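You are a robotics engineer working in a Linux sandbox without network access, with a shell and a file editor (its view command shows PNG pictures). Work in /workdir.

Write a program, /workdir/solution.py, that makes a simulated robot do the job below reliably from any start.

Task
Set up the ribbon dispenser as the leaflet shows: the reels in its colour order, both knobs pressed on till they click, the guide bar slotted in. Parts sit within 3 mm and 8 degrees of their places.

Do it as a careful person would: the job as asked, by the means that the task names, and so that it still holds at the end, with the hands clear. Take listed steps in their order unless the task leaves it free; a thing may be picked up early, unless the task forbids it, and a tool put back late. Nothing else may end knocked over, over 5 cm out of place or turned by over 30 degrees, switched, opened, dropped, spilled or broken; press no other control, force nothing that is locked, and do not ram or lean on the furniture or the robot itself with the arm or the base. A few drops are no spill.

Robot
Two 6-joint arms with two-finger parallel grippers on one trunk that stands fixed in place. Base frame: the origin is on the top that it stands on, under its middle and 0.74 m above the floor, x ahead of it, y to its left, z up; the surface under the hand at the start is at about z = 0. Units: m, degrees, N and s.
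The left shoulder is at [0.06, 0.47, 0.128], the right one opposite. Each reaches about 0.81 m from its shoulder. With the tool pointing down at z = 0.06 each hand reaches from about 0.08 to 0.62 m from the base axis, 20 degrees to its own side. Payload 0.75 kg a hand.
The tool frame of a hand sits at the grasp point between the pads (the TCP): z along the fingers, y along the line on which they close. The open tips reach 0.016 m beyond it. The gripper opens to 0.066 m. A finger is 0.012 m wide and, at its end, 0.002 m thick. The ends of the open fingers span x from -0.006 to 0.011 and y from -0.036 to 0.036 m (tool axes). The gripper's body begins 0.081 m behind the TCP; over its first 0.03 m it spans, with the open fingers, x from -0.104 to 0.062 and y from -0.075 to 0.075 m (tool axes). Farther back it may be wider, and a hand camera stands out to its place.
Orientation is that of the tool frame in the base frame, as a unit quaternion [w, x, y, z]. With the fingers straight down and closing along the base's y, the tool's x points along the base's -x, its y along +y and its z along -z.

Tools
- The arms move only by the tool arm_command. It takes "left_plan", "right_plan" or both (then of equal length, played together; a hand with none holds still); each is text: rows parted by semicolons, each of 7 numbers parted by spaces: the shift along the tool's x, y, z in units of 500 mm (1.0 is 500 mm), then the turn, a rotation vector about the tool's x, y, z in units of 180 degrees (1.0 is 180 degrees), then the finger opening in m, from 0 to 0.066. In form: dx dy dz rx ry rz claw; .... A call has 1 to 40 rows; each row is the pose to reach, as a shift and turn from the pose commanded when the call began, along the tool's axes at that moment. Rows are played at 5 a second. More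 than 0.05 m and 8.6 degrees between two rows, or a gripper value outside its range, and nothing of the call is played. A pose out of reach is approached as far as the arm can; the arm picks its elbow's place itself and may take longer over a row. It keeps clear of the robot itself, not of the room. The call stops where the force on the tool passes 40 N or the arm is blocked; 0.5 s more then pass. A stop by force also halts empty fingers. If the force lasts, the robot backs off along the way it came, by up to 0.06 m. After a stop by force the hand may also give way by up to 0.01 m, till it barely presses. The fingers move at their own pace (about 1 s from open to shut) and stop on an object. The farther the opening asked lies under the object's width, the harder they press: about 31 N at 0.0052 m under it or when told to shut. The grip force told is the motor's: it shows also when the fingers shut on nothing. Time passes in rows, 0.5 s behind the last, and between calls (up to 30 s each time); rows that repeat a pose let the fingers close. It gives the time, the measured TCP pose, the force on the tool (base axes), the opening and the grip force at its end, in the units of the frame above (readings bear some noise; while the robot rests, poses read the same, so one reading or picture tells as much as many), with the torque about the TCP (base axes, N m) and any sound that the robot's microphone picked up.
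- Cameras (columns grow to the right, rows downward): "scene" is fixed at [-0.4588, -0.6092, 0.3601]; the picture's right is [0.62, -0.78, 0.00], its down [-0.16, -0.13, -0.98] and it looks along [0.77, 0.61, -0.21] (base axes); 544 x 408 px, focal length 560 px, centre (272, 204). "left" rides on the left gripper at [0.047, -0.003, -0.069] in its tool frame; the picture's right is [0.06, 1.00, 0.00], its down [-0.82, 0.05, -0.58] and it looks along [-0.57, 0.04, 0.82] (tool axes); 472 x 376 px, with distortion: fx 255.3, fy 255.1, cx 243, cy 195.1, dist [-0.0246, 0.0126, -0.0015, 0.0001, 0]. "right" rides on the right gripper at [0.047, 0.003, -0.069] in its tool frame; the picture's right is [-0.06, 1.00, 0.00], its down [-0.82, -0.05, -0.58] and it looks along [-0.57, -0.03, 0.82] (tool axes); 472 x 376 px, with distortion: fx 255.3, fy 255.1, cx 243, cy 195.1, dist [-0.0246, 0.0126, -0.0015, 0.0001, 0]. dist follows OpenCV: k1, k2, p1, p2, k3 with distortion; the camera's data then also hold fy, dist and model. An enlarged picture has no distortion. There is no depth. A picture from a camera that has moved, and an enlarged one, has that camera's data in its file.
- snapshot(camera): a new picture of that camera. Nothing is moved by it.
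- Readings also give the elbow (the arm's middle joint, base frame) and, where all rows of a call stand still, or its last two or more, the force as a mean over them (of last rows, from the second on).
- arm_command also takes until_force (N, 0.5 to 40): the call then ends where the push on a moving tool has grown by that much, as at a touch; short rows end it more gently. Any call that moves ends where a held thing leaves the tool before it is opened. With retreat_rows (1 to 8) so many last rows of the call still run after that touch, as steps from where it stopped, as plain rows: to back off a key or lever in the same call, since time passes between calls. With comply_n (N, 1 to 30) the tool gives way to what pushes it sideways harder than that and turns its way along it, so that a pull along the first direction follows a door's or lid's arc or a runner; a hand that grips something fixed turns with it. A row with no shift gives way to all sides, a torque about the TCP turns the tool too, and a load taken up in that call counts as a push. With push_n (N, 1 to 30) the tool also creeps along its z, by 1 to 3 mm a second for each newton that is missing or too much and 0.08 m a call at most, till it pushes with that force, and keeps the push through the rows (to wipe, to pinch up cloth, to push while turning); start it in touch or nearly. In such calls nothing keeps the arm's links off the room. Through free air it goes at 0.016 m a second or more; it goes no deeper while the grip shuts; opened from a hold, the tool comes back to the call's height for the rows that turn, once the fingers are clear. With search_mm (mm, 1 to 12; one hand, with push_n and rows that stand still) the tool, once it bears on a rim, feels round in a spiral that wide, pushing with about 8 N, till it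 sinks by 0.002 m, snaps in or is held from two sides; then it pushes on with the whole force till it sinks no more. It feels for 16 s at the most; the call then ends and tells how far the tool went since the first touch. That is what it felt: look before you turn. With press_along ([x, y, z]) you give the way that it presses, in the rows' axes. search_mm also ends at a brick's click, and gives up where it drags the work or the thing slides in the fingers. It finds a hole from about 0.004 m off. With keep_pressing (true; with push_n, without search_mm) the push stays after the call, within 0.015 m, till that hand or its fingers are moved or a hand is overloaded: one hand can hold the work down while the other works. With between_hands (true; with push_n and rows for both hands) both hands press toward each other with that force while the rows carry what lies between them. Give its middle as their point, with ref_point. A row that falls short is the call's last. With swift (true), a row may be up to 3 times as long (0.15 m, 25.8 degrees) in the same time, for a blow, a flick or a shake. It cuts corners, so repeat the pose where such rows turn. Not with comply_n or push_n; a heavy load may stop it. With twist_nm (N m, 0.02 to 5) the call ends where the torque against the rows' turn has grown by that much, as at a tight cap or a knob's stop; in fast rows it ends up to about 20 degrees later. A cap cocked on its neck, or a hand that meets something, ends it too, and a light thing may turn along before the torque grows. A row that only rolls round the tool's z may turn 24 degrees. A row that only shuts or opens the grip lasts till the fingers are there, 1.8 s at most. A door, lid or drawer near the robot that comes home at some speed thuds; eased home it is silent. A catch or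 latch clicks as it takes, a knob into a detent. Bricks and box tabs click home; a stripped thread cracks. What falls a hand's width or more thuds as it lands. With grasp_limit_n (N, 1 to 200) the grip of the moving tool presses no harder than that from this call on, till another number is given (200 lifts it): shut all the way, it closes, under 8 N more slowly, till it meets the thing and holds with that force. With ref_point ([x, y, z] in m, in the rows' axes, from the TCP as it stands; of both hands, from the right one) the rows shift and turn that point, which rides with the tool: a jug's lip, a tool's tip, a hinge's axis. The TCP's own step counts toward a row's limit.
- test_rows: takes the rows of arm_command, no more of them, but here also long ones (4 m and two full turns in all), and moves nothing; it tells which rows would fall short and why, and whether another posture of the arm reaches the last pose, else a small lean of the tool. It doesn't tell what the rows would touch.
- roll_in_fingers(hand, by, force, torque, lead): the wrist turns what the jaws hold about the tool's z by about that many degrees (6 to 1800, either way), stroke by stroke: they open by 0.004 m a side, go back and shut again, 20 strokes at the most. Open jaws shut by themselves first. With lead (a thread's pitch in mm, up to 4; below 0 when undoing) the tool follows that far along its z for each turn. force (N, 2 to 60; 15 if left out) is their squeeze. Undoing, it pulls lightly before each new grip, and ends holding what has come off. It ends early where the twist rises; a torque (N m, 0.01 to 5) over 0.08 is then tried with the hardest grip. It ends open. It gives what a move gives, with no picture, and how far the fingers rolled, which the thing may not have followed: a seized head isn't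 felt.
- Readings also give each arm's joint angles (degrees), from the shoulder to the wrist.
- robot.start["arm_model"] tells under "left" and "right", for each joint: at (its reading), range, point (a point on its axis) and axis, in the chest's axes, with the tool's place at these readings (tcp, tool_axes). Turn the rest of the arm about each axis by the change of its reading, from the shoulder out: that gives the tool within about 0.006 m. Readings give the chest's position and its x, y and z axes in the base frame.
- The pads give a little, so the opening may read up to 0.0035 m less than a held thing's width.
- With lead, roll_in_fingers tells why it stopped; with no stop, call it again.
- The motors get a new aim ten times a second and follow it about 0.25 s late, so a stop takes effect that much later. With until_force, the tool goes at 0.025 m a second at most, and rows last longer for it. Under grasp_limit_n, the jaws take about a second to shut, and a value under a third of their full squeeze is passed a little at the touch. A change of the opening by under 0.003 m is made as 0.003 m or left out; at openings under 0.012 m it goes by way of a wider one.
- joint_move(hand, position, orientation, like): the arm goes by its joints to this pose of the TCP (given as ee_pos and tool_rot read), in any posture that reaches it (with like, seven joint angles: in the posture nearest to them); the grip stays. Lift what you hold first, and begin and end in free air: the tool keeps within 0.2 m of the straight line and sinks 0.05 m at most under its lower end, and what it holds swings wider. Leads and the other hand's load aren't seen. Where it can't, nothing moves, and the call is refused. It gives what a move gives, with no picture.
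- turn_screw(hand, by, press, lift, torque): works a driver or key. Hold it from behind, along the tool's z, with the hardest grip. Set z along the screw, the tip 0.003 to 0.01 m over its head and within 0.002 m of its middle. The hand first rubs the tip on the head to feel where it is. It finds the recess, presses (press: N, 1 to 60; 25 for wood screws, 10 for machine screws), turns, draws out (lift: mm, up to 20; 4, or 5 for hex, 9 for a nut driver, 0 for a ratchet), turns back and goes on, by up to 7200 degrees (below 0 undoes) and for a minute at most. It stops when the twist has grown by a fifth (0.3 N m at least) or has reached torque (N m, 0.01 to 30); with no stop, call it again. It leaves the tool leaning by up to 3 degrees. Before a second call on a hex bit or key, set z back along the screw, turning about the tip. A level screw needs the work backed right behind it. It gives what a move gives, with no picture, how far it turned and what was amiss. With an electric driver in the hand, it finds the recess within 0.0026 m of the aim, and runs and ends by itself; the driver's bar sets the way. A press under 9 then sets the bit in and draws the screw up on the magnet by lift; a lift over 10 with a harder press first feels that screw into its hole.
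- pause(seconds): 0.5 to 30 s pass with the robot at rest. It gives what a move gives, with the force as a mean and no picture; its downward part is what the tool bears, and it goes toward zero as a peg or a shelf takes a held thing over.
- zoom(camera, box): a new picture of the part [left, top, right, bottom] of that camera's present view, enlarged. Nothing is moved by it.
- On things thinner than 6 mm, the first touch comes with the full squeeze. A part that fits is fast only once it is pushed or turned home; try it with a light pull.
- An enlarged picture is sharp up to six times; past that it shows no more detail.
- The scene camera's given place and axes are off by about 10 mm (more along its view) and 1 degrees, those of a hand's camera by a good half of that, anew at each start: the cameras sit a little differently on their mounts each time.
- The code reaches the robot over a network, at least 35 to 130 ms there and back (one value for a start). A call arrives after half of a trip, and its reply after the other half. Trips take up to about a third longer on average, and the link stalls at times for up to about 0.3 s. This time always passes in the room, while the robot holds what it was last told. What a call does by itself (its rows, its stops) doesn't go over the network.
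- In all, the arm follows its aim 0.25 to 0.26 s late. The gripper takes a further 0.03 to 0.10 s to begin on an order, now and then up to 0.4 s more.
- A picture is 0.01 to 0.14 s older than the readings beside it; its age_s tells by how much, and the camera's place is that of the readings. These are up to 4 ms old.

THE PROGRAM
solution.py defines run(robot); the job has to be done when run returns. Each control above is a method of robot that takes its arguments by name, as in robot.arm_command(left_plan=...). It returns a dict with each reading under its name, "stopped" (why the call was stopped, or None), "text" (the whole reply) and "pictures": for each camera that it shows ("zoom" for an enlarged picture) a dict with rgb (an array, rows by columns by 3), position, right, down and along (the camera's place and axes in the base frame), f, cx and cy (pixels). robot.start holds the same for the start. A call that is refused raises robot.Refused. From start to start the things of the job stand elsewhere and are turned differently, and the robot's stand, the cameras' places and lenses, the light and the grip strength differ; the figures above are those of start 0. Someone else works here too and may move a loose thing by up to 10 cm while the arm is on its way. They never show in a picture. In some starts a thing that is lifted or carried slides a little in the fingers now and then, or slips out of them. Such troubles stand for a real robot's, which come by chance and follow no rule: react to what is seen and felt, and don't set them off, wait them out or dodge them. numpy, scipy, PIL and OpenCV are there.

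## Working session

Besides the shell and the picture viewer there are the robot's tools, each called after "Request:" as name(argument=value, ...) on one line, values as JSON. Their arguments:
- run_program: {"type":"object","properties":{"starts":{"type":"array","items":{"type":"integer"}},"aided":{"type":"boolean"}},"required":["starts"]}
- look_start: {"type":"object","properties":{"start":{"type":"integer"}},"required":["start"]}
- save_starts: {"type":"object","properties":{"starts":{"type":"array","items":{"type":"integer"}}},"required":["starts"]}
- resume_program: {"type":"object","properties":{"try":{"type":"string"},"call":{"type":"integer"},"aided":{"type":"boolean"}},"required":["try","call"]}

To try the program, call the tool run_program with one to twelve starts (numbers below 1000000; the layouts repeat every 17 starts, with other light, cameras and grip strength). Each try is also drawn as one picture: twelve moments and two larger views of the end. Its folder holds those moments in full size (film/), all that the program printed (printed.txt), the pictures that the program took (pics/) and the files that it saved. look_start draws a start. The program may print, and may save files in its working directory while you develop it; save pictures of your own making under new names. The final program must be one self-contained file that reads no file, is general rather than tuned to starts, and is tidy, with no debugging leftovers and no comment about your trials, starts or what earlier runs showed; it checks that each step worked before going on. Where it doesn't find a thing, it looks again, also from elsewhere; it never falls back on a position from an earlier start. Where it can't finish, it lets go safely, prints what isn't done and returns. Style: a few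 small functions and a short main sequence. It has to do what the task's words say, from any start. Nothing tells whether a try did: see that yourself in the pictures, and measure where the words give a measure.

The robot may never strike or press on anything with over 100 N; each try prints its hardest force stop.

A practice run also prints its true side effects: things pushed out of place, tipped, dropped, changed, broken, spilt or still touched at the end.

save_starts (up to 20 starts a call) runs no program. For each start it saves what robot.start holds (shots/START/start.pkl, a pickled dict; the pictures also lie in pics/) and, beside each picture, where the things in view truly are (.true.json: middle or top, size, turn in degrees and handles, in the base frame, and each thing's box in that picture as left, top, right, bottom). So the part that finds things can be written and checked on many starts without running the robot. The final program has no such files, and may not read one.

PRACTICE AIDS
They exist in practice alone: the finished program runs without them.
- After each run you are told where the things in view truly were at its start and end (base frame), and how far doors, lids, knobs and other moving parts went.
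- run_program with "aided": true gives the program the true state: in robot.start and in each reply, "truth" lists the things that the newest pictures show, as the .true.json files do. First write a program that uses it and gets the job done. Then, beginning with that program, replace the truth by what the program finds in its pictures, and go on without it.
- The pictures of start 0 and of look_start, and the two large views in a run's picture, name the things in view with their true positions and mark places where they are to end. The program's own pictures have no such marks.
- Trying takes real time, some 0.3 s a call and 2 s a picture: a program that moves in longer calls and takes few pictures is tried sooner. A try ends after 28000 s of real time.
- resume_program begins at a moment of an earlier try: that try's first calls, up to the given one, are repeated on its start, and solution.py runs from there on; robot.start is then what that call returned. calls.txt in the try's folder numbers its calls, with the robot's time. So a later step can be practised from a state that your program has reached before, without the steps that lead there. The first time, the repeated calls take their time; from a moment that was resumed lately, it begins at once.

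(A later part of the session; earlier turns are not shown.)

```bash
cd /workdir; cat t13.py | head -60; cat t14.py | head -40
```

```text
from t12 import *
import time
for s in (0,5,6,7,8,9):
    run=(8,s); c=cell_of(run,False); sightings=[]
    st=thing(pics(run)[0],'stand')[0]; T0=pose([*st['centre'][:2],0],turn(Z*st['yaw']*DEG)); stand=c.stand; ns=0
    for p in pics(run):
        if p['tag']!='cal': continue
        view=view_of(c,p); arm=view.arm; quality=0
        if any(arm is seer for seer, _, _ in sightings):
            quality, T = fit([view], STAND, wood, stand.pose, swung(arm, stand.pose, 2))
        if quality < 0.55:
            quality, T = search_stand([view], 3); ns+=1
        quality, T = fit([view], STAND, wood, T, spread(4, 1.5))
        if quality > 0.5: sightings.append((arm, arm.q - arm.errors, inv(arm.tool) @ T)); stand.pose = T
    for ms in ((1e-3,1e-3),(0.4,0.4),(1,0.4)):
        def misses(x):
            errors, stand = dict(zip(c.arms, x[:24].reshape(2, 12))), pose((*x[24:26], 0), turn(Z * x[26]))
            gaps = [gap(chain(arm.shoulder, q + errors[arm][:6])[0] @ nudged(pose(),errors[arm][6:])@ seen, stand) for arm, q, seen in sightings]
            return np.r_[x[:24] / np.tile(np.r_[[2 * DEG]*6,np.diag(spread(*ms))],2), (gaps / np.diag(spread((0.7, 0.7, 1), (0.4, 0.4, 0.2)))).ravel()]
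        T=stand.pose; t=time.time(); r=least_squares(misses,np.r_[np.zeros(24),T[:2,3],np.arctan2(T[1,0],T[0,0])],loss='soft_l1',x_scale=0.01,ftol=1e-4); x=r.x
        print(s,ns,ms,'%.1fs'%(time.time()-t),r.fun[24:].reshape(-1,6).std(0).round(1),(gap(T0,pose((*x[24:26], 0), turn(Z * x[26])))/U6).round(1)[[0,1,5]],(x[6:12]/U6).round(1),(x[18:24]/U6).round(1))
from t12 import *
RUNS=[(8 if s in(0,5,6,7,8,9) else 9,s) for s in range(17)]
def recal(run):
    c=cell_of(run,False); S=[]
    T0=cell_of(run).stand.pose
    for p in pics(run):
        if p['tag']=='cal':
            v=view_of(c,p); a=v.arm; q,T=fit([v],STAND,wood,T0,swung(a,T0,2))
            if q<.55: q,T=search_stand([v],3)
            q,T=fit([v],STAND,wood,T,spread(4,1.5)); S.append((a,a.q-a.errors,inv(a.tool)@T))
    import dv; dv.sight_stand=lambda cell:S; calibrate(c); return c
if __name__=='__main__':
    out={}
    for run in RUNS:
        c=recal(run) if run[0]==8 else cell_of(run)
        V=[(p,view_of(c,p)) for p in pics(run) if p['tag'] in('survey','cal') or (p['tag']=='leaflet' and not p['zoom'])]
        out[run[1]]=dict(stand=c.stand.pose,truth=truth_of(run),views=[dict(pic={k:p[k] for k in('rgb','f','fy','cx','cy','dist')},camera=v.camera,blinds=[b[0] for b in v.blinds],side=p['cam'],tag=p['tag']) for p,v in V])
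    pickle.dump(out,open('v/surveys.pkl','wb'))
```

```bash
cd /workdir && ls && wc -l src/* && cat src/a_geom.py src/b_view.py
```

```text
dv.py
ed.py
kin.py
mk.sh
mont.py
old
pics
plot.py
runs
sc.py
sh.py
shapefit.py
shots
solution.py
src
start0
sv.py
t11.py
t12.py
t13.py
t14.py
t15.py
t16.py
t17.py
t18.py
t19.py
t2.py
t20.py
t21.py
t22.py
t23.py
t24.py
t25.py
t26.py
t27.py
t28.py
t3.py
t6.py
util.py
v
  108 src/a_geom.py
  163 src/b_view.py
  107 src/c_shapes.py
   45 src/d_kin.py
  135 src/e_arm.py
  115 src/f_cell.py
  273 src/g_see.py
   73 src/h_plan.py
  128 src/i_do.py
   34 src/x_dev.py
   14 src/y5.py
   10 src/y6.py
 1205 total
from itertools import product

import cv2
import numpy as np
from scipy.ndimage import gaussian_filter1d
from scipy.optimize import least_squares, linear_sum_assignment
from scipy.spatial import ConvexHull
from scipy.spatial.transform import Rotation

MM, DEG = 1e-3, np.pi / 180
X, Y, Z = np.eye(3)


class Trouble(Exception):
    """A step did not work out."""


# ---------------------------------------------------------------- geometry

def unit(v):
    return v / (np.linalg.norm(v, axis=-1, keepdims=True) + 1e-12)


def length(v):
    return np.linalg.norm(v, axis=-1)


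def ramp(value, low, high):
    return np.clip((value - low) / (high - low), 0, 1)


def turn(rotvec):
    return cv2.Rodrigues(np.asarray(rotvec, float))[0]


def rotvec(R):
    return Rotation.from_matrix(R).as_rotvec()


def pose(place=(0, 0, 0), R=np.eye(3)):
    T = np.eye(4)
    T[:3, :3], T[:3, 3] = R, place
    return T


def inv(T):
    return pose(-T[:3, :3].T @ T[:3, 3], T[:3, :3].T)


def apply(T, points):
    return np.asarray(points) @ T[:3, :3].T + T[:3, 3]


def nudged(T, step):
    """T shifted by step[:3] and turned about its own origin by step[3:], in the outer axes."""
    return pose(T[:3, 3] + step[:3], turn(step[3:]) @ T[:3, :3] if len(step) > 3 else T[:3, :3])


def gap(A, B):
    """The step that nudges A onto B."""
    return np.r_[B[:3, 3] - A[:3, 3], rotvec(B[:3, :3] @ A[:3, :3].T)]


class Solid:
    """A convex solid. A face's tone is 1 if it has the colour by which its thing is known, 0 if not.

    end_tone is that of the faces that look along x."""

    def __init__(self, points, tone=1.0, end_tone=None):
        hull = ConvexHull(points)
        self.points = hull.points[hull.vertices]
        self.planes = np.unique(hull.equations.round(7), axis=0)
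        self.tones = np.where(np.abs(self.planes[:, 0]) > 0.9, tone if end_tone is None else end_tone, tone)
        face, corner = np.nonzero(hull.neighbors > np.arange(len(hull.neighbors))[:, None])
        normals = hull.equations[np.c_[face, hull.neighbors[face, corner]], :3]
        ends = hull.points[hull.simplices[face[:, None], (corner[:, None] + [1, 2]) % 3]]
        bend = (normals[:, 0] * normals[:, 1]).sum(1)
        real = bend < 0.9999
        self.ends, self.normals, self.sharp = ends[real], normals[real], bend[real] < 0.6

    def edges(self, eye):
        facing = np.einsum('ijk,ik->ij', self.normals, eye - self.ends[:, 0]) > 0
        return self.ends[(facing[:, 0] != facing[:, 1]) | (self.sharp & facing[:, 0])]

    def hit(self, eye, rays):
        """How many ray lengths from the eye each ray enters the solid (inf if it misses), and the tone there."""
        slope = rays @ self.planes[:, :3].T + 1e-15
        t = -(self.planes @ np.r_[eye, 1]) / slope
        fronts, leave = np.where(slope < 0, t, 0), np.where(slope > 0, t, np.inf).min(1)
        enter = fronts.max(1)
        return np.where(enter < leave, enter, np.inf), self.tones[fronts.argmax(1)] * (enter < leave)

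    def distance(self, points):
        return (points @ self.planes[:, :3].T + self.planes[:, 3]).max(-1)


def box(x, y, z, bevel=0.0, **tones):
    """A box from its spans in mm."""
    corners = np.array(list(product(x, y, z)), float)
    inward = np.sign(corners.mean(0) - corners) * bevel
    return Solid(np.vstack([corners + inward * (1 - axis) for axis in (X, Y, Z)]) * MM, **tones)


def lathe(profile, y=0.0, z=0.0, sides=40, **tones):
    """A round solid along x from (x, radius) pairs in mm."""
    angles = np.linspace(0, 2 * np.pi, sides, endpoint=False)
    points = [(x, y + r * np.cos(a), z + r * np.sin(a)) for x, r in profile for a in angles]
    return Solid(np.array(points) * MM, **tones)


# ---------------------------------------------------------------- fitting shapes to pictures

OPPONENTS = np.array([[0.33, 1.5, 0], [0.33, -1.5, 1.2], [0.33, 0, -1.2]], np.float32)


def camera_of(picture):
    return pose(picture['position'], turn(rotvec(np.c_[picture['right'], picture['down'], picture['along']])))


class View:
    """A picture and its camera. masks are things that ride with the camera, things those that stand around."""

    def __init__(self, picture, camera, masks, things=(), gains=1.0):
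        self.camera, self.masks, self.things, self.arm, self.read = camera, masks, things, None, None
        self.focal = np.array([picture['f'], picture.get('fy', picture['f'])])
        self.centre = np.array([picture['cx'], picture['cy']]) - 0.5
        self.dist = np.array(picture.get('dist', np.zeros(5)), float)
        self.rgb = cv2.GaussianBlur((picture['rgb'] * gains).astype(np.float32), (0, 0), 0.6)
        self.size, self.toned = np.array(self.rgb.shape[1::-1]), {}

    @property
    def eye(self):
        return self.camera[:3, 3]

    def tone(self, tone):
        if tone not in self.toned:
            self.toned[tone] = tone(self.rgb).astype(np.float32)
        return self.toned[tone]

    def project(self, points):
        p = apply(inv(self.camera), points)
        x, y = (np.clip(p[..., i] / np.maximum(p[..., 2], 1e-4), -2, 2) for i in (0, 1))
        k1, k2, p1, p2, k3 = self.dist
        r2 = np.minimum(x * x + y * y, 2)
        k = 1 + r2 * (k1 + r2 * (k2 + r2 * k3)) + 2 * p1 * y + 2 * p2 * x
        return np.stack([x * k + p2 * r2, y * k + p1 * r2], -1) * self.focal + self.centre

    def shows(self, points, but=None):
        pixels = self.project(points)
        seen = ((pixels > 3) & (pixels < self.size - 4)).all(-1)
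        for mask in self.masks:
            seen[seen] = ~mask.hides(0 * X, apply(inv(self.camera), points[seen]))
        for thing in self.things:
            if thing.tone and thing.pose is not None and thing is not but:
                seen[seen] = ~thing.hides(self.eye, points[seen])
        return seen


def sample(image, pixels):
    return cv2.remap(image, pixels.astype(np.float32), None, cv2.INTER_LINEAR, borderMode=cv2.BORDER_REPLICATE)


def outline(view, thing, T, count=500):
    """Visible edge points of a thing at pose T, their normals in the picture and the step in tone there."""
    eye = apply(inv(T), view.eye)
    ends = np.vstack([solid.edges(eye) for solid in thing.solids])
    run = np.r_[0, np.cumsum(length(np.diff(unit(ends - eye), axis=1)[:, 0]))]
    at = np.interp(np.arange(0, run[-1], 1 / view.focal[0]), run, np.arange(len(run)))
    along = np.diff(ends, axis=1)[at.astype(int), 0]
    points = ends[at.astype(int), 0] + along * (at % 1)[:, None]
    keep = np.nonzero(view.shows(apply(T, points), thing))[0]
    keep = keep[::len(keep) // count + 1]
    points, along, rays = points[keep], unit(along[keep]), points[keep] - eye
    across = unit(np.cross(rays, along)) * 0.4 * MM
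    depths, tones = np.stack([s.hit(eye, np.vstack([rays, rays + across, rays - across])) for s in thing.solids], 1)
    tones = np.take_along_axis(tones, depths.argmin(0)[None], 0).reshape(3, -1)
    keep = depths.min(0)[:len(rays)] > 1 - 0.3 * MM / length(rays)
    here, ahead, aside = (view.project(apply(T, points + d)) for d in (0, along * MM, across))
    normals = unit(ahead - here)[:, ::-1] * [1, -1]
    normals *= np.sign(((aside - here) * normals).sum(1, keepdims=True))
    return apply(T, points[keep]), normals[keep], (tones[1] - tones[2])[keep]


def edge_strengths(view, tone, pixels, normals, steps, reach):
    """For each edge point and each half pixel along its normal: how well such an edge shows, and the contrast."""
    lines = pixels[:, None] + normals[:, None] * np.arange(-reach - 2, reach + 2.1, 0.5)[:, None]
    sideways = normals[:, None, ::-1] * [1, -1]
    colours, tones = (sum(sample(image, lines + k * sideways) for k in (-1.5, 0, 1.5)) / 3
                      for image in (view.rgb, view.tone(tone)))
    contrast = length(gaussian_filter1d(colours @ OPPONENTS, 1.2, axis=1, order=1))
    strength = contrast / (gaussian_filter1d(colours.mean(2), 8, axis=1) + 25) / 0.02
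    agrees = ramp(gaussian_filter1d(tones, 2.5, axis=1, order=1) * steps[:, None], 0.003, 0.025)
    gate = np.where(np.abs(steps)[:, None] > 0.9, 0.2 + 0.8 * agrees, np.where(np.abs(steps)[:, None] > 0.1, 1, 0.5))
    return (gate * strength ** 2 / (1 + strength ** 2))[:, 4:-4], contrast[:, 4:-4]


def nearest_edges(offsets, strengths, contrast, within=2.5):
    """Offset and strength of the likeliest peak of contrast on each line."""
    before, here, after = contrast[:, :-2], contrast[:, 1:-1], contrast[:, 2:]
    peaks = strengths[:, 1:-1] * (here >= before) * (here >= after)
    peaks *= ramp(here / (here.max(1, keepdims=True) + 1e-6), 0.15, 0.5)
    fine = offsets[1:-1] + np.clip(0.25 * (after - before) / np.maximum(2 * here - before - after, 1e-6), -0.25, 0.25)
    best = np.arange(len(peaks)), (peaks * np.exp(-0.5 * (fine / within) ** 2)).argmax(1)
    return fine[best], peaks[best]


def best_step(offsets, strengths, J, start):
    """Random search for the step, in units of the prior's spread, that lays most edge points on edges."""
    rng = np.random.default_rng(0)
    rows, blur = np.arange(len(J)), offsets[-1] / 4
    steps = np.vstack([np.zeros(J.shape[1]), start + rng.normal(size=(1500, J.shape[1]))])
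    while blur > 0.6:
        table = cv2.dilate(strengths, np.ones((1, 2 * int(blur) + 1)))
        table = gaussian_filter1d(table, blur, axis=1, mode='constant')
        table[:, [0, -1]] = 0
        columns = np.clip(np.rint(2 * (steps @ J.T - offsets[0])), 0, len(offsets) - 1).astype(int)
        score = table[rows, columns].mean(1) - 0.002 * ((steps - start) ** 2).sum(1)
        best = steps[np.argsort(-score)[:30]]
        scatter = np.linalg.cholesky(np.linalg.inv(J.T @ J / len(J) * (2.5 / blur) ** 2 + 6 * np.eye(J.shape[1])))
        steps = np.vstack([best, np.repeat(best, 15, 0) + rng.normal(size=(450, J.shape[1])) @ scatter.T])
        blur *= 0.75
    return steps[0]


def edge_table(views, thing, T, spread, limit):
    """Offsets searched, edge strengths and contrasts there, and the pixels that each edge point moves per nudge."""
    lines, rates = [], []
    for view in views:
        points, normals, steps = outline(view, thing, T, 200 + 400 // len(views))
        if len(points) > 15:
            pixels = view.project(points)
            moves = spread.T[:, None, :3] + np.cross(spread.T[:, None, 3:], points - T[:3, 3])
            rates.append(((view.project(points + 0.01 * moves) - pixels) * normals).sum(2).T / 0.01)
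            lines.append((view, thing.tone, pixels, normals, steps))
    if not lines:
        return None
    J = np.vstack(rates)
    reach = int(np.clip(2.5 * np.median(length(J)), 4, limit))
    return np.arange(-reach, reach + 0.1, 0.5), *np.hstack([edge_strengths(*line, reach) for line in lines]), J


def fit(views, thing, guess, spread):
    """Lay a thing's edges on those of the pictures. spread (6 x n) spans the likely nudges of the guess.

    Returns the share of the edges that the pictures bear out, and the pose."""
    state, quality = np.zeros(spread.shape[1]), 0.0
    for limit in (40, 8, 4, 4, 4):
        table = edge_table(views, thing, nudged(guess, spread @ state), spread, limit)
        if table is None:
            return 0.0, guess
        offsets, strengths, contrast, J = table
        if limit > 4:
            some = slice(None, None, len(J) // 250 + 1)
            state += best_step(offsets, strengths[some], J[some], -state)
            continue
        miss, found = nearest_edges(offsets, strengths, contrast)
        step = np.zeros_like(state)
        for _ in range(6):
            weight = found / (1 + ((miss - J @ step) / 0.8) ** 2) ** 2
            step = np.linalg.solve(J.T * weight @ J + np.eye(len(state)), J.T @ (weight * miss) - state)
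        state, quality = state + step, np.mean(found * (np.abs(miss - J @ step) < 1.2))
    return quality, nudged(guess, spread @ state)


def spread(shift, angle):
    """Likely nudges from a shift in mm and an angle in degrees, each one number or one per axis."""
    return np.diag(np.r_[np.ones(3) * shift * MM, np.ones(3) * angle * DEG])


def best_of(scored):
    return max(scored, key=lambda pair: pair[0], default=(-np.inf, None))
```

```bash
cd /workdir && cat src/c_shapes.py src/d_kin.py src/e_arm.py
```

```text
# ---------------------------------------------------------------- the colours and shapes of things

def wood(rgb):
    return ramp((rgb[..., 0] - rgb[..., 2]) / (rgb[..., 0] + rgb[..., 2] + 20), -0.08, 0.35)


def bluish(rgb):
    return ramp(wood(rgb), 0.17, 0.12)


def black(rgb):
    return ramp(rgb.max(-1), 110, 45)


def hued(first, last, pale, full):
    """The tone of a colour with a hue between two angles and a saturation over pale, or better full."""
    def tone(rgb):
        hue, saturation, value = cv2.split(cv2.cvtColor(rgb, cv2.COLOR_RGB2HSV))
        beyond = np.abs((hue - (first + last) / 2 + 180) % 360 - 180) - (last - first) / 2
        return ramp(beyond, 2, -2) * ramp(saturation * value / (value + 12), pale, full)
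    return tone


def brown(rgb):
    return hued(10, 34, 0.25, 0.45)(rgb) * ramp(np.log(rgb + 15) @ [1, -1.12, 0.12], 0.23, 0.33)


COLOURS = {'red': hued(-13, 10, 0.35, 0.6), 'yellow': hued(38.5, 70, 0.25, 0.55), 'green': hued(85, 175, 0.2, 0.45),
           'blue': hued(208, 240, 0.3, 0.55), 'purple': hued(255, 305, 0.2, 0.45), 'pink': hued(315, 347, 0.15, 0.35)}

ROD_Y, ROD_Z, ROD_END, POST, KNOB_X = 15.0, 84.5, 96.3, 10.5, 90.8
SLOT_Y, SLOT_FLOOR, SLOT_TOP = -44.1, 32.2, 52.2
STAND = [box((-112, 112), (-58, 58), (3.2, 24), 0.7),
         box((-POST, POST), (ROD_Y - 18.7, ROD_Y + 18.7), (21, 102), 1.7),
         lathe([(-ROD_END, 5), (1 - ROD_END, 6), (ROD_END - 1, 6), (ROD_END, 5)], ROD_Y, ROD_Z, tone=0.5)]
STAND += [box((e * 100.7, e * 108), (SLOT_Y - 10, SLOT_Y + 10), (24, SLOT_TOP)) for e in (-1, 1)]
STAND += [box((e * 88.3, e * 107.9), (SLOT_Y + s * 4.4, SLOT_Y + s * 10), (24, SLOT_TOP))
          for e in (-1, 1) for s in (-1, 1)]
REEL = [lathe([(-9.5, 25), (9.5, 25)]), lathe([(-11.05, 7.5), (11.05, 7.5)], sides=20, tone=0.5)]
REEL += [lathe([(e * 9.5, 27), (e * 11, 27)], tone=0, end_tone=1) for e in (-1, 1)]
REEL_HULL = lathe([(-11, 27), (11, 27)], sides=24)
KNOB = [lathe([(-11.5, 14), (11.5, 14)]), lathe([(0, 6.5), (11.55, 6.5)], sides=20, tone=0.5)]
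BAR = [box((-100, 100), (-3, 3), (-13, 13))]
BOARD = [box((-135, 135), (-110, 110), (0, 15))]
RAILS = [box((-105, 105), (s * 50, s * 92), (0, 19)) for s in (-1, 1)]
PAGE = pose(0.005 * Z, turn(Y * 30 * DEG))
LEAFLET = [Solid(apply(PAGE, box((0, 1), (-210, 210), (0, 300)).points))]
LEAFLET_HULL = Solid(np.vstack([LEAFLET[0].points, box((0, 193), (-210, 210), (0, 1)).points]))
TABLE = [box((-900, 900), (-900, 900), (-99, 0))]
WALLS = [box((-1500, 99), (0, 99), (0, 1500)), box((0, 99), (-1500, 99), (0, 1500))]
TRUNK = [box((-48, 48), (-48, 48), (-30, 110), 25), Solid(box((-30, 30), (-30, 30), (0, 900)).points @ [X, Y, Z - 0.2 * X])]
TRUNK += [box((-150, 165), (s * 365, s * 575), (-60, 110), 55) for s in (-1, 1)]


def fingers(opening, *levels, grown=0.0):
    """The two fingers between two levels, given in mm from their tips."""
    corners = [(x, y, 16 - t) for t in levels for x in (-2 - 0.334 * t - grown, 8.2 + 0.195 * t + grown)
               for y in (0.4 + 0.087 * t - grown, 1 + 0.463 * t + grown)]
    return [Solid((np.array(corners) * MM + Y * opening / 2) * [1, side, 1]) for side in (-1, 1)]


FINGER_MASKS = {side: Solid(np.array([(x, side * y, 17.5) for x in (-3, 9.5) for y in (-0.8, 2.5)]
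                                     + [(x, side * y, -60) for x in (-28, 34) for y in (5, 29)]) * MM)
                for side in (-1, 1)}
FINGER_BALLS = np.array([(3 - 0.04 * t + k * (4 + 0.14 * t), side * (0.7 + 0.26 * t), 16 - t, 1 + 0.185 * t)
                         for t in (1, 5, 11, 19, 30, 45, 68) for k in (-1, 0, 1) for side in (-1, 1)]) * MM
HAND_BALLS = np.array([(x, y, -96, 16) for x in (-14, 17) for y in range(-60, 61, 20)]
                      + [(x, y, z, 15) for x, z in ((-70, -119), (-91, -108)) for y in (-10, 10)]
                      + [(49, 0, -73, 16), (0, 0, -135, 38), (0, 0, -170, 38)]) * MM


class Thing:
    """Something on the table: its solids as seen, its hulls as kept clear of, its colour and its pose."""

    def __init__(self, name, solids, tone=None, hulls=None, T=None):
        self.name, self.solids, self.tone, self.hulls, self.pose = name, solids, tone, hulls or solids, T
        self.radius = max(length(hull.points).max() for hull in self.hulls)

    def hides(self, eye, points):
        eye, rays = apply(inv(self.pose), eye), (points - eye) @ self.pose[:3, :3]
        hidden = length(np.cross(unit(rays), eye)) < self.radius
        hidden[hidden] = np.any([hull.hit(eye, rays[hidden])[0] < 1 for hull in self.hulls], 0)
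        return hidden

    def clearance(self, balls):
        rough = length(balls[:, :3] - self.pose[:3, 3]) - self.radius - balls[:, 3]
        if rough.min() > 0.04:
            return rough.min()
        near = balls[rough <= 0.04]
        points = apply(inv(self.pose), near[:, :3])
        return min((hull.distance(points) - near[:, 3]).min() for hull in self.hulls)


class Part(Thing):
    """A thing to be fitted. holds are poses that it may have in the hand, turns those that leave it the same."""

    def __init__(self, name, solids, tone, hull, holds, rolls, flips):
        super().__init__(name, solids, tone, [hull])
        half, self.width, self.rest = hull.points.max(0) * [1, 2, 1]
        self.balls = np.array([(x * max(half - self.rest, 0), 0, 0, self.rest + MM) for x in np.linspace(-1, 1, 9)])
        self.holds = [pose(np.array([3, 0, depth]) * MM, turn(Y * pitch * DEG)) @ pose(along * MM * X)
                      for depth, pitch, along in product(*holds)]
        self.turns = np.array([pose(R=turn(Z * flip * DEG) @ turn(X * roll * DEG)) for flip in flips for roll in rolls])
        self.flips, self.opening = len(flips), min(self.width + 0.016, 0.065)
        self.seat, self.way_in, self.fitted = None, None, False


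# ---------------------------------------------------------------- the arms' geometry

UPPER_ARM, FOREARM, HAND = np.array([0.05955, 0, 0.3]), 0.3, 0.1997
JOINT_AXES = (Z, Y, Y, X, Y, X)
LINKS = (0 * X, UPPER_ARM, FOREARM * X, 0 * X, 0 * X, HAND * X)
FLANGE = np.c_[-Z, Y, X]
LOWEST, HIGHEST = np.radians([[-165, -95, -58, -120, 18, -170], [165, 64, 80, 120, 122, 170]])


def chain(shoulder, q):
    """Tool pose, joint places and joint axes at the joint angles q."""
    R, place, places, axes = np.eye(3), shoulder, [], []
    for angle, axis, link in zip(q, JOINT_AXES, LINKS):
        places.append(place)
        axes.append(R @ axis)
        R = R @ turn(axis * angle)
        place = place + R @ link
    return pose(place, R @ FLANGE), np.array(places), np.array(axes)


def joints_for(shoulder, T):
    """Joint angles, elbow up, that put the tool at T or stretch toward it."""
    x, y, z = T[:3, 3] - HAND * T[:3, 2] - shoulder
    upper, span = np.linalg.norm(UPPER_ARM), np.sqrt(x * x + y * y + z * z)
    bend = np.arccos(np.clip((span ** 2 - upper ** 2 - FOREARM ** 2) / (2 * upper * FOREARM), -1, 1))
    rise = np.arcsin(z / span) + np.arctan2(FOREARM * np.sin(bend), upper + FOREARM * np.cos(bend))
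    waist, lean = np.arctan2(y, x), np.arctan2(UPPER_ARM[2], UPPER_ARM[0]) - rise
    W = (turn(Z * waist) @ turn(Y * (bend - rise))).T @ T[:3, :3] @ FLANGE.T
    return np.array([waist, lean, bend - rise - lean, np.arctan2(W[1, 0], -W[2, 0]),
                     np.arccos(np.clip(W[0, 0], -1, 1)), np.arctan2(W[0, 1], W[0, 2])])


def jacobian(q):
    T, places, axes = chain(np.zeros(3), q)
    return np.vstack([np.cross(axes, T[:3, 3] - places).T, axes.T])


def own_load(q):
    """Torque of the arm's weight on each joint, in N m."""
    T, places, axes = chain(np.zeros(3), q)
    lumps = ((1, 7.8, 0.69 * places[2]), (2, 7.2, 0.42 * places[2] + 0.58 * places[3]),
             (5, 8.0, places[3] + 0.085 * T[:3, 2]))
    return sum((np.arange(6) <= last) * (np.cross(at - places, -weight * Z) * axes).sum(1) for last, weight, at in lumps)


# ---------------------------------------------------------------- driving an arm

OPEN = 0.066
SAG = np.radians([0, 0.162, 0.16, 0.7, 0.5, 0])
FLEX = np.radians([0, -0.02, 0, -0.3, -0.3, 0])
FRICTION, FRICTION_BY_LOAD = np.radians([[0.32, 0.21, 0.25, 0.12, 0.1, 0.3], [0, 0.07, 0.07, 0, 0, 0]])


class Arm:
    """One soft arm. Its angles and poses are the true ones: the readings with the errors found for them."""

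    def __init__(self, robot, side, things):
        self.robot, self.side, self.things = robot, side, things
        self.shoulder = np.add(robot.start['chest position'], robot.start['arm_model'][side]['point'][1])
        self.errors, self.leads, self.gains = np.zeros(6), np.zeros((3, 6)), np.ones(3)
        self.heading, self.claw, self.held, self.in_hand = np.zeros(6, int), OPEN, None, None
        self.note(robot.start)
        picture = robot.start['pictures'][side]
        self.told_mount = inv(chain(self.shoulder, self.read)[0]) @ camera_of(picture)
        roots = Thing('fingers', fingers(self.width, 29, 39, grown=0.2), T=inv(self.told_mount))
        views, tips = [View(picture, self.told_mount, [roots])], Thing('fingers', fingers(self.width, 0, 38), black)
        _, T = best_of(fit(views, tips, pose(off), spread(5, 0.5)) for off in product((-0.005, 0.005), repeat=3))
        self.mount = inv(fit(views, tips, pose(T[:3, 3]), spread(1, 0.5))[1]) @ self.told_mount
        self.first_mount, self.aim = self.mount, self.read

    def note(self, reply):
        R = Rotation.from_quat(np.roll(reply[self.side + '_tool_rot'], -1)).as_matrix()
        self.read = joints_for(self.shoulder, pose(reply[self.side + '_ee_pos'], R))
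        self.width = reply[self.side + '_gripper_width']

    def true(self, read):
        return read + self.errors + FLEX * own_load(read)

    @property
    def q(self):
        return self.true(self.read)

    @property
    def tool(self):
        return chain(self.shoulder, self.q)[0]

    def take_over(self):
        """Give the arm a known aim, a little above where it is."""
        aim = np.clip(self.read + np.radians([0, -4, 0, 0, 2, 0]), LOWEST, HIGHEST)
        T = chain(self.shoulder, aim)[0]
        quaternion = np.roll(Rotation.from_matrix(T[:3, :3]).as_quat(), 1)
        self.note(self.robot.joint_move(hand=self.side, position=T[:3, 3].tolist(), orientation=quaternion.tolist()))
        self.aim = aim

    def aims(self, path):
        """What to command so that the joints follow the path in spite of their sag and friction."""
        here, aims = self.q, []
        for q in path:
            load, moving = own_load(q), np.abs(q - here) > 0.05 * DEG
            self.heading = np.where(moving, np.sign(q - here), self.heading if aims else 0).astype(int)
            here = np.where(moving, q, here)
            lead = self.heading * (FRICTION + FRICTION_BY_LOAD * np.abs(load)) + self.leads[self.heading, range(6)]
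            aims.append(np.clip(q - self.errors - (SAG + FLEX) * load + lead, LOWEST - 2 * DEG, HIGHEST + 2 * DEG))
        return aims

    def plan(self, aims):
        start = inv(chain(self.shoulder, self.aim)[0])
        steps = [start @ chain(self.shoulder, aim)[0] for aim in aims]
        rows = [(*step[:3, 3] / 0.5, *rotvec(step[:3, :3]) / np.pi, self.claw) for step in steps]
        return '; '.join(' '.join(f'{number:.6f}' for number in row) for row in rows)

    def line(self, T, pace=0.012):
        """Joint angles along the straight way to the pose T."""
        start = self.tool
        step = gap(start, T)
        count = int(max(length(step[:3]) / pace, length(step[3:]) / (4 * DEG))) + 1
        return [joints_for(self.shoulder, nudged(start, step * (i + 1) / count)) for i in range(count)]

    def reach(self, T, within=1.0, tries=3, pace=0.012):
        """Go straight to the pose T through free air, correcting till the tool is within so many mm of it."""
        for _ in range(tries):
            path = self.line(T, pace)
            play({self: path})
            self.leads[self.heading, range(6)] += 0.3 * (path[-1] - self.q) * np.abs(self.heading)
            self.leads = np.clip(self.leads, -0.5 * DEG, 0.5 * DEG)
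            if length(gap(self.tool, T)[:3]) < within * MM:
                break

    def grip(self, opening):
        self.claw = opening
        self.note(self.robot.arm_command(**{self.side + '_plan': self.plan([self.aim] * 2)}))

    def snapshot(self):
        picture = self.robot.snapshot(camera=self.side)['pictures'][self.side]
        self.read = joints_for(self.shoulder, camera_of(picture) @ inv(self.told_mount))
        return picture

    def look(self):
        picture = self.snapshot()
        if self.held:
            self.held.pose = self.tool @ self.in_hand
        masks = [Thing('finger', [mask], T=inv(self.mount) @ pose(side * self.width / 2 * Y))
                 for side, mask in FINGER_MASKS.items()]
        view = View(picture, self.tool @ self.mount, masks, self.things, self.gains)
        view.arm, view.read = self, self.read
        return view

    def balls(self, q, opening=None):
        """Balls (x, y, z, radius) that cover the hand and the forearm at the joint angles q."""
        T, places, _ = chain(self.shoulder, q)
        apart = np.outer(np.sign(FINGER_BALLS[:, 1]), [0, (opening or self.width) / 2, 0, 0])
        hand = np.vstack([FINGER_BALLS + apart, HAND_BALLS])
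        forearm = np.linspace([*places[2], 0.048], [*places[3], 0.042], 7)
        return np.vstack([np.c_[apply(T, hand[:, :3]), hand[:, 3]], forearm])


def rows_needed(a, b):
    """How many rows the way between two sets of joint angles takes at the least."""
    step = gap(chain(0 * X, a)[0], chain(0 * X, b)[0])
    return max(length(step[:3]) / 0.048, length(step[3:]) / (8.3 * DEG))


def play(paths):
    """Move each arm along its path of joint angles, all in step. Returns the robot's words."""
    arms, count, words = list(paths), max(map(len, paths.values())) + 1, ''
    rows = [np.array([arm.aim for arm in arms])]
    for row in np.stack([arm.aims(path + path[-1:] * (count - len(path))) for arm, path in paths.items()], 1):
        rows += list(np.linspace(rows[-1], row, int(max(map(rows_needed, rows[-1], row))) + 2)[1:])
    for first in range(1, len(rows), 20):
        batch = dict(zip(arms, np.stack(rows[first:first + 20], 1)))
        reply = arms[0].robot.arm_command(**{arm.side + '_plan': arm.plan(aims) for arm, aims in batch.items()})
        for arm, aims in batch.items():
            arm.note(reply)
            arm.aim = arm.read if reply['stopped'] else aims[-1]
        if reply['stopped']:
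            raise Trouble(reply['stopped'])
        words += reply['text']
    return words
```

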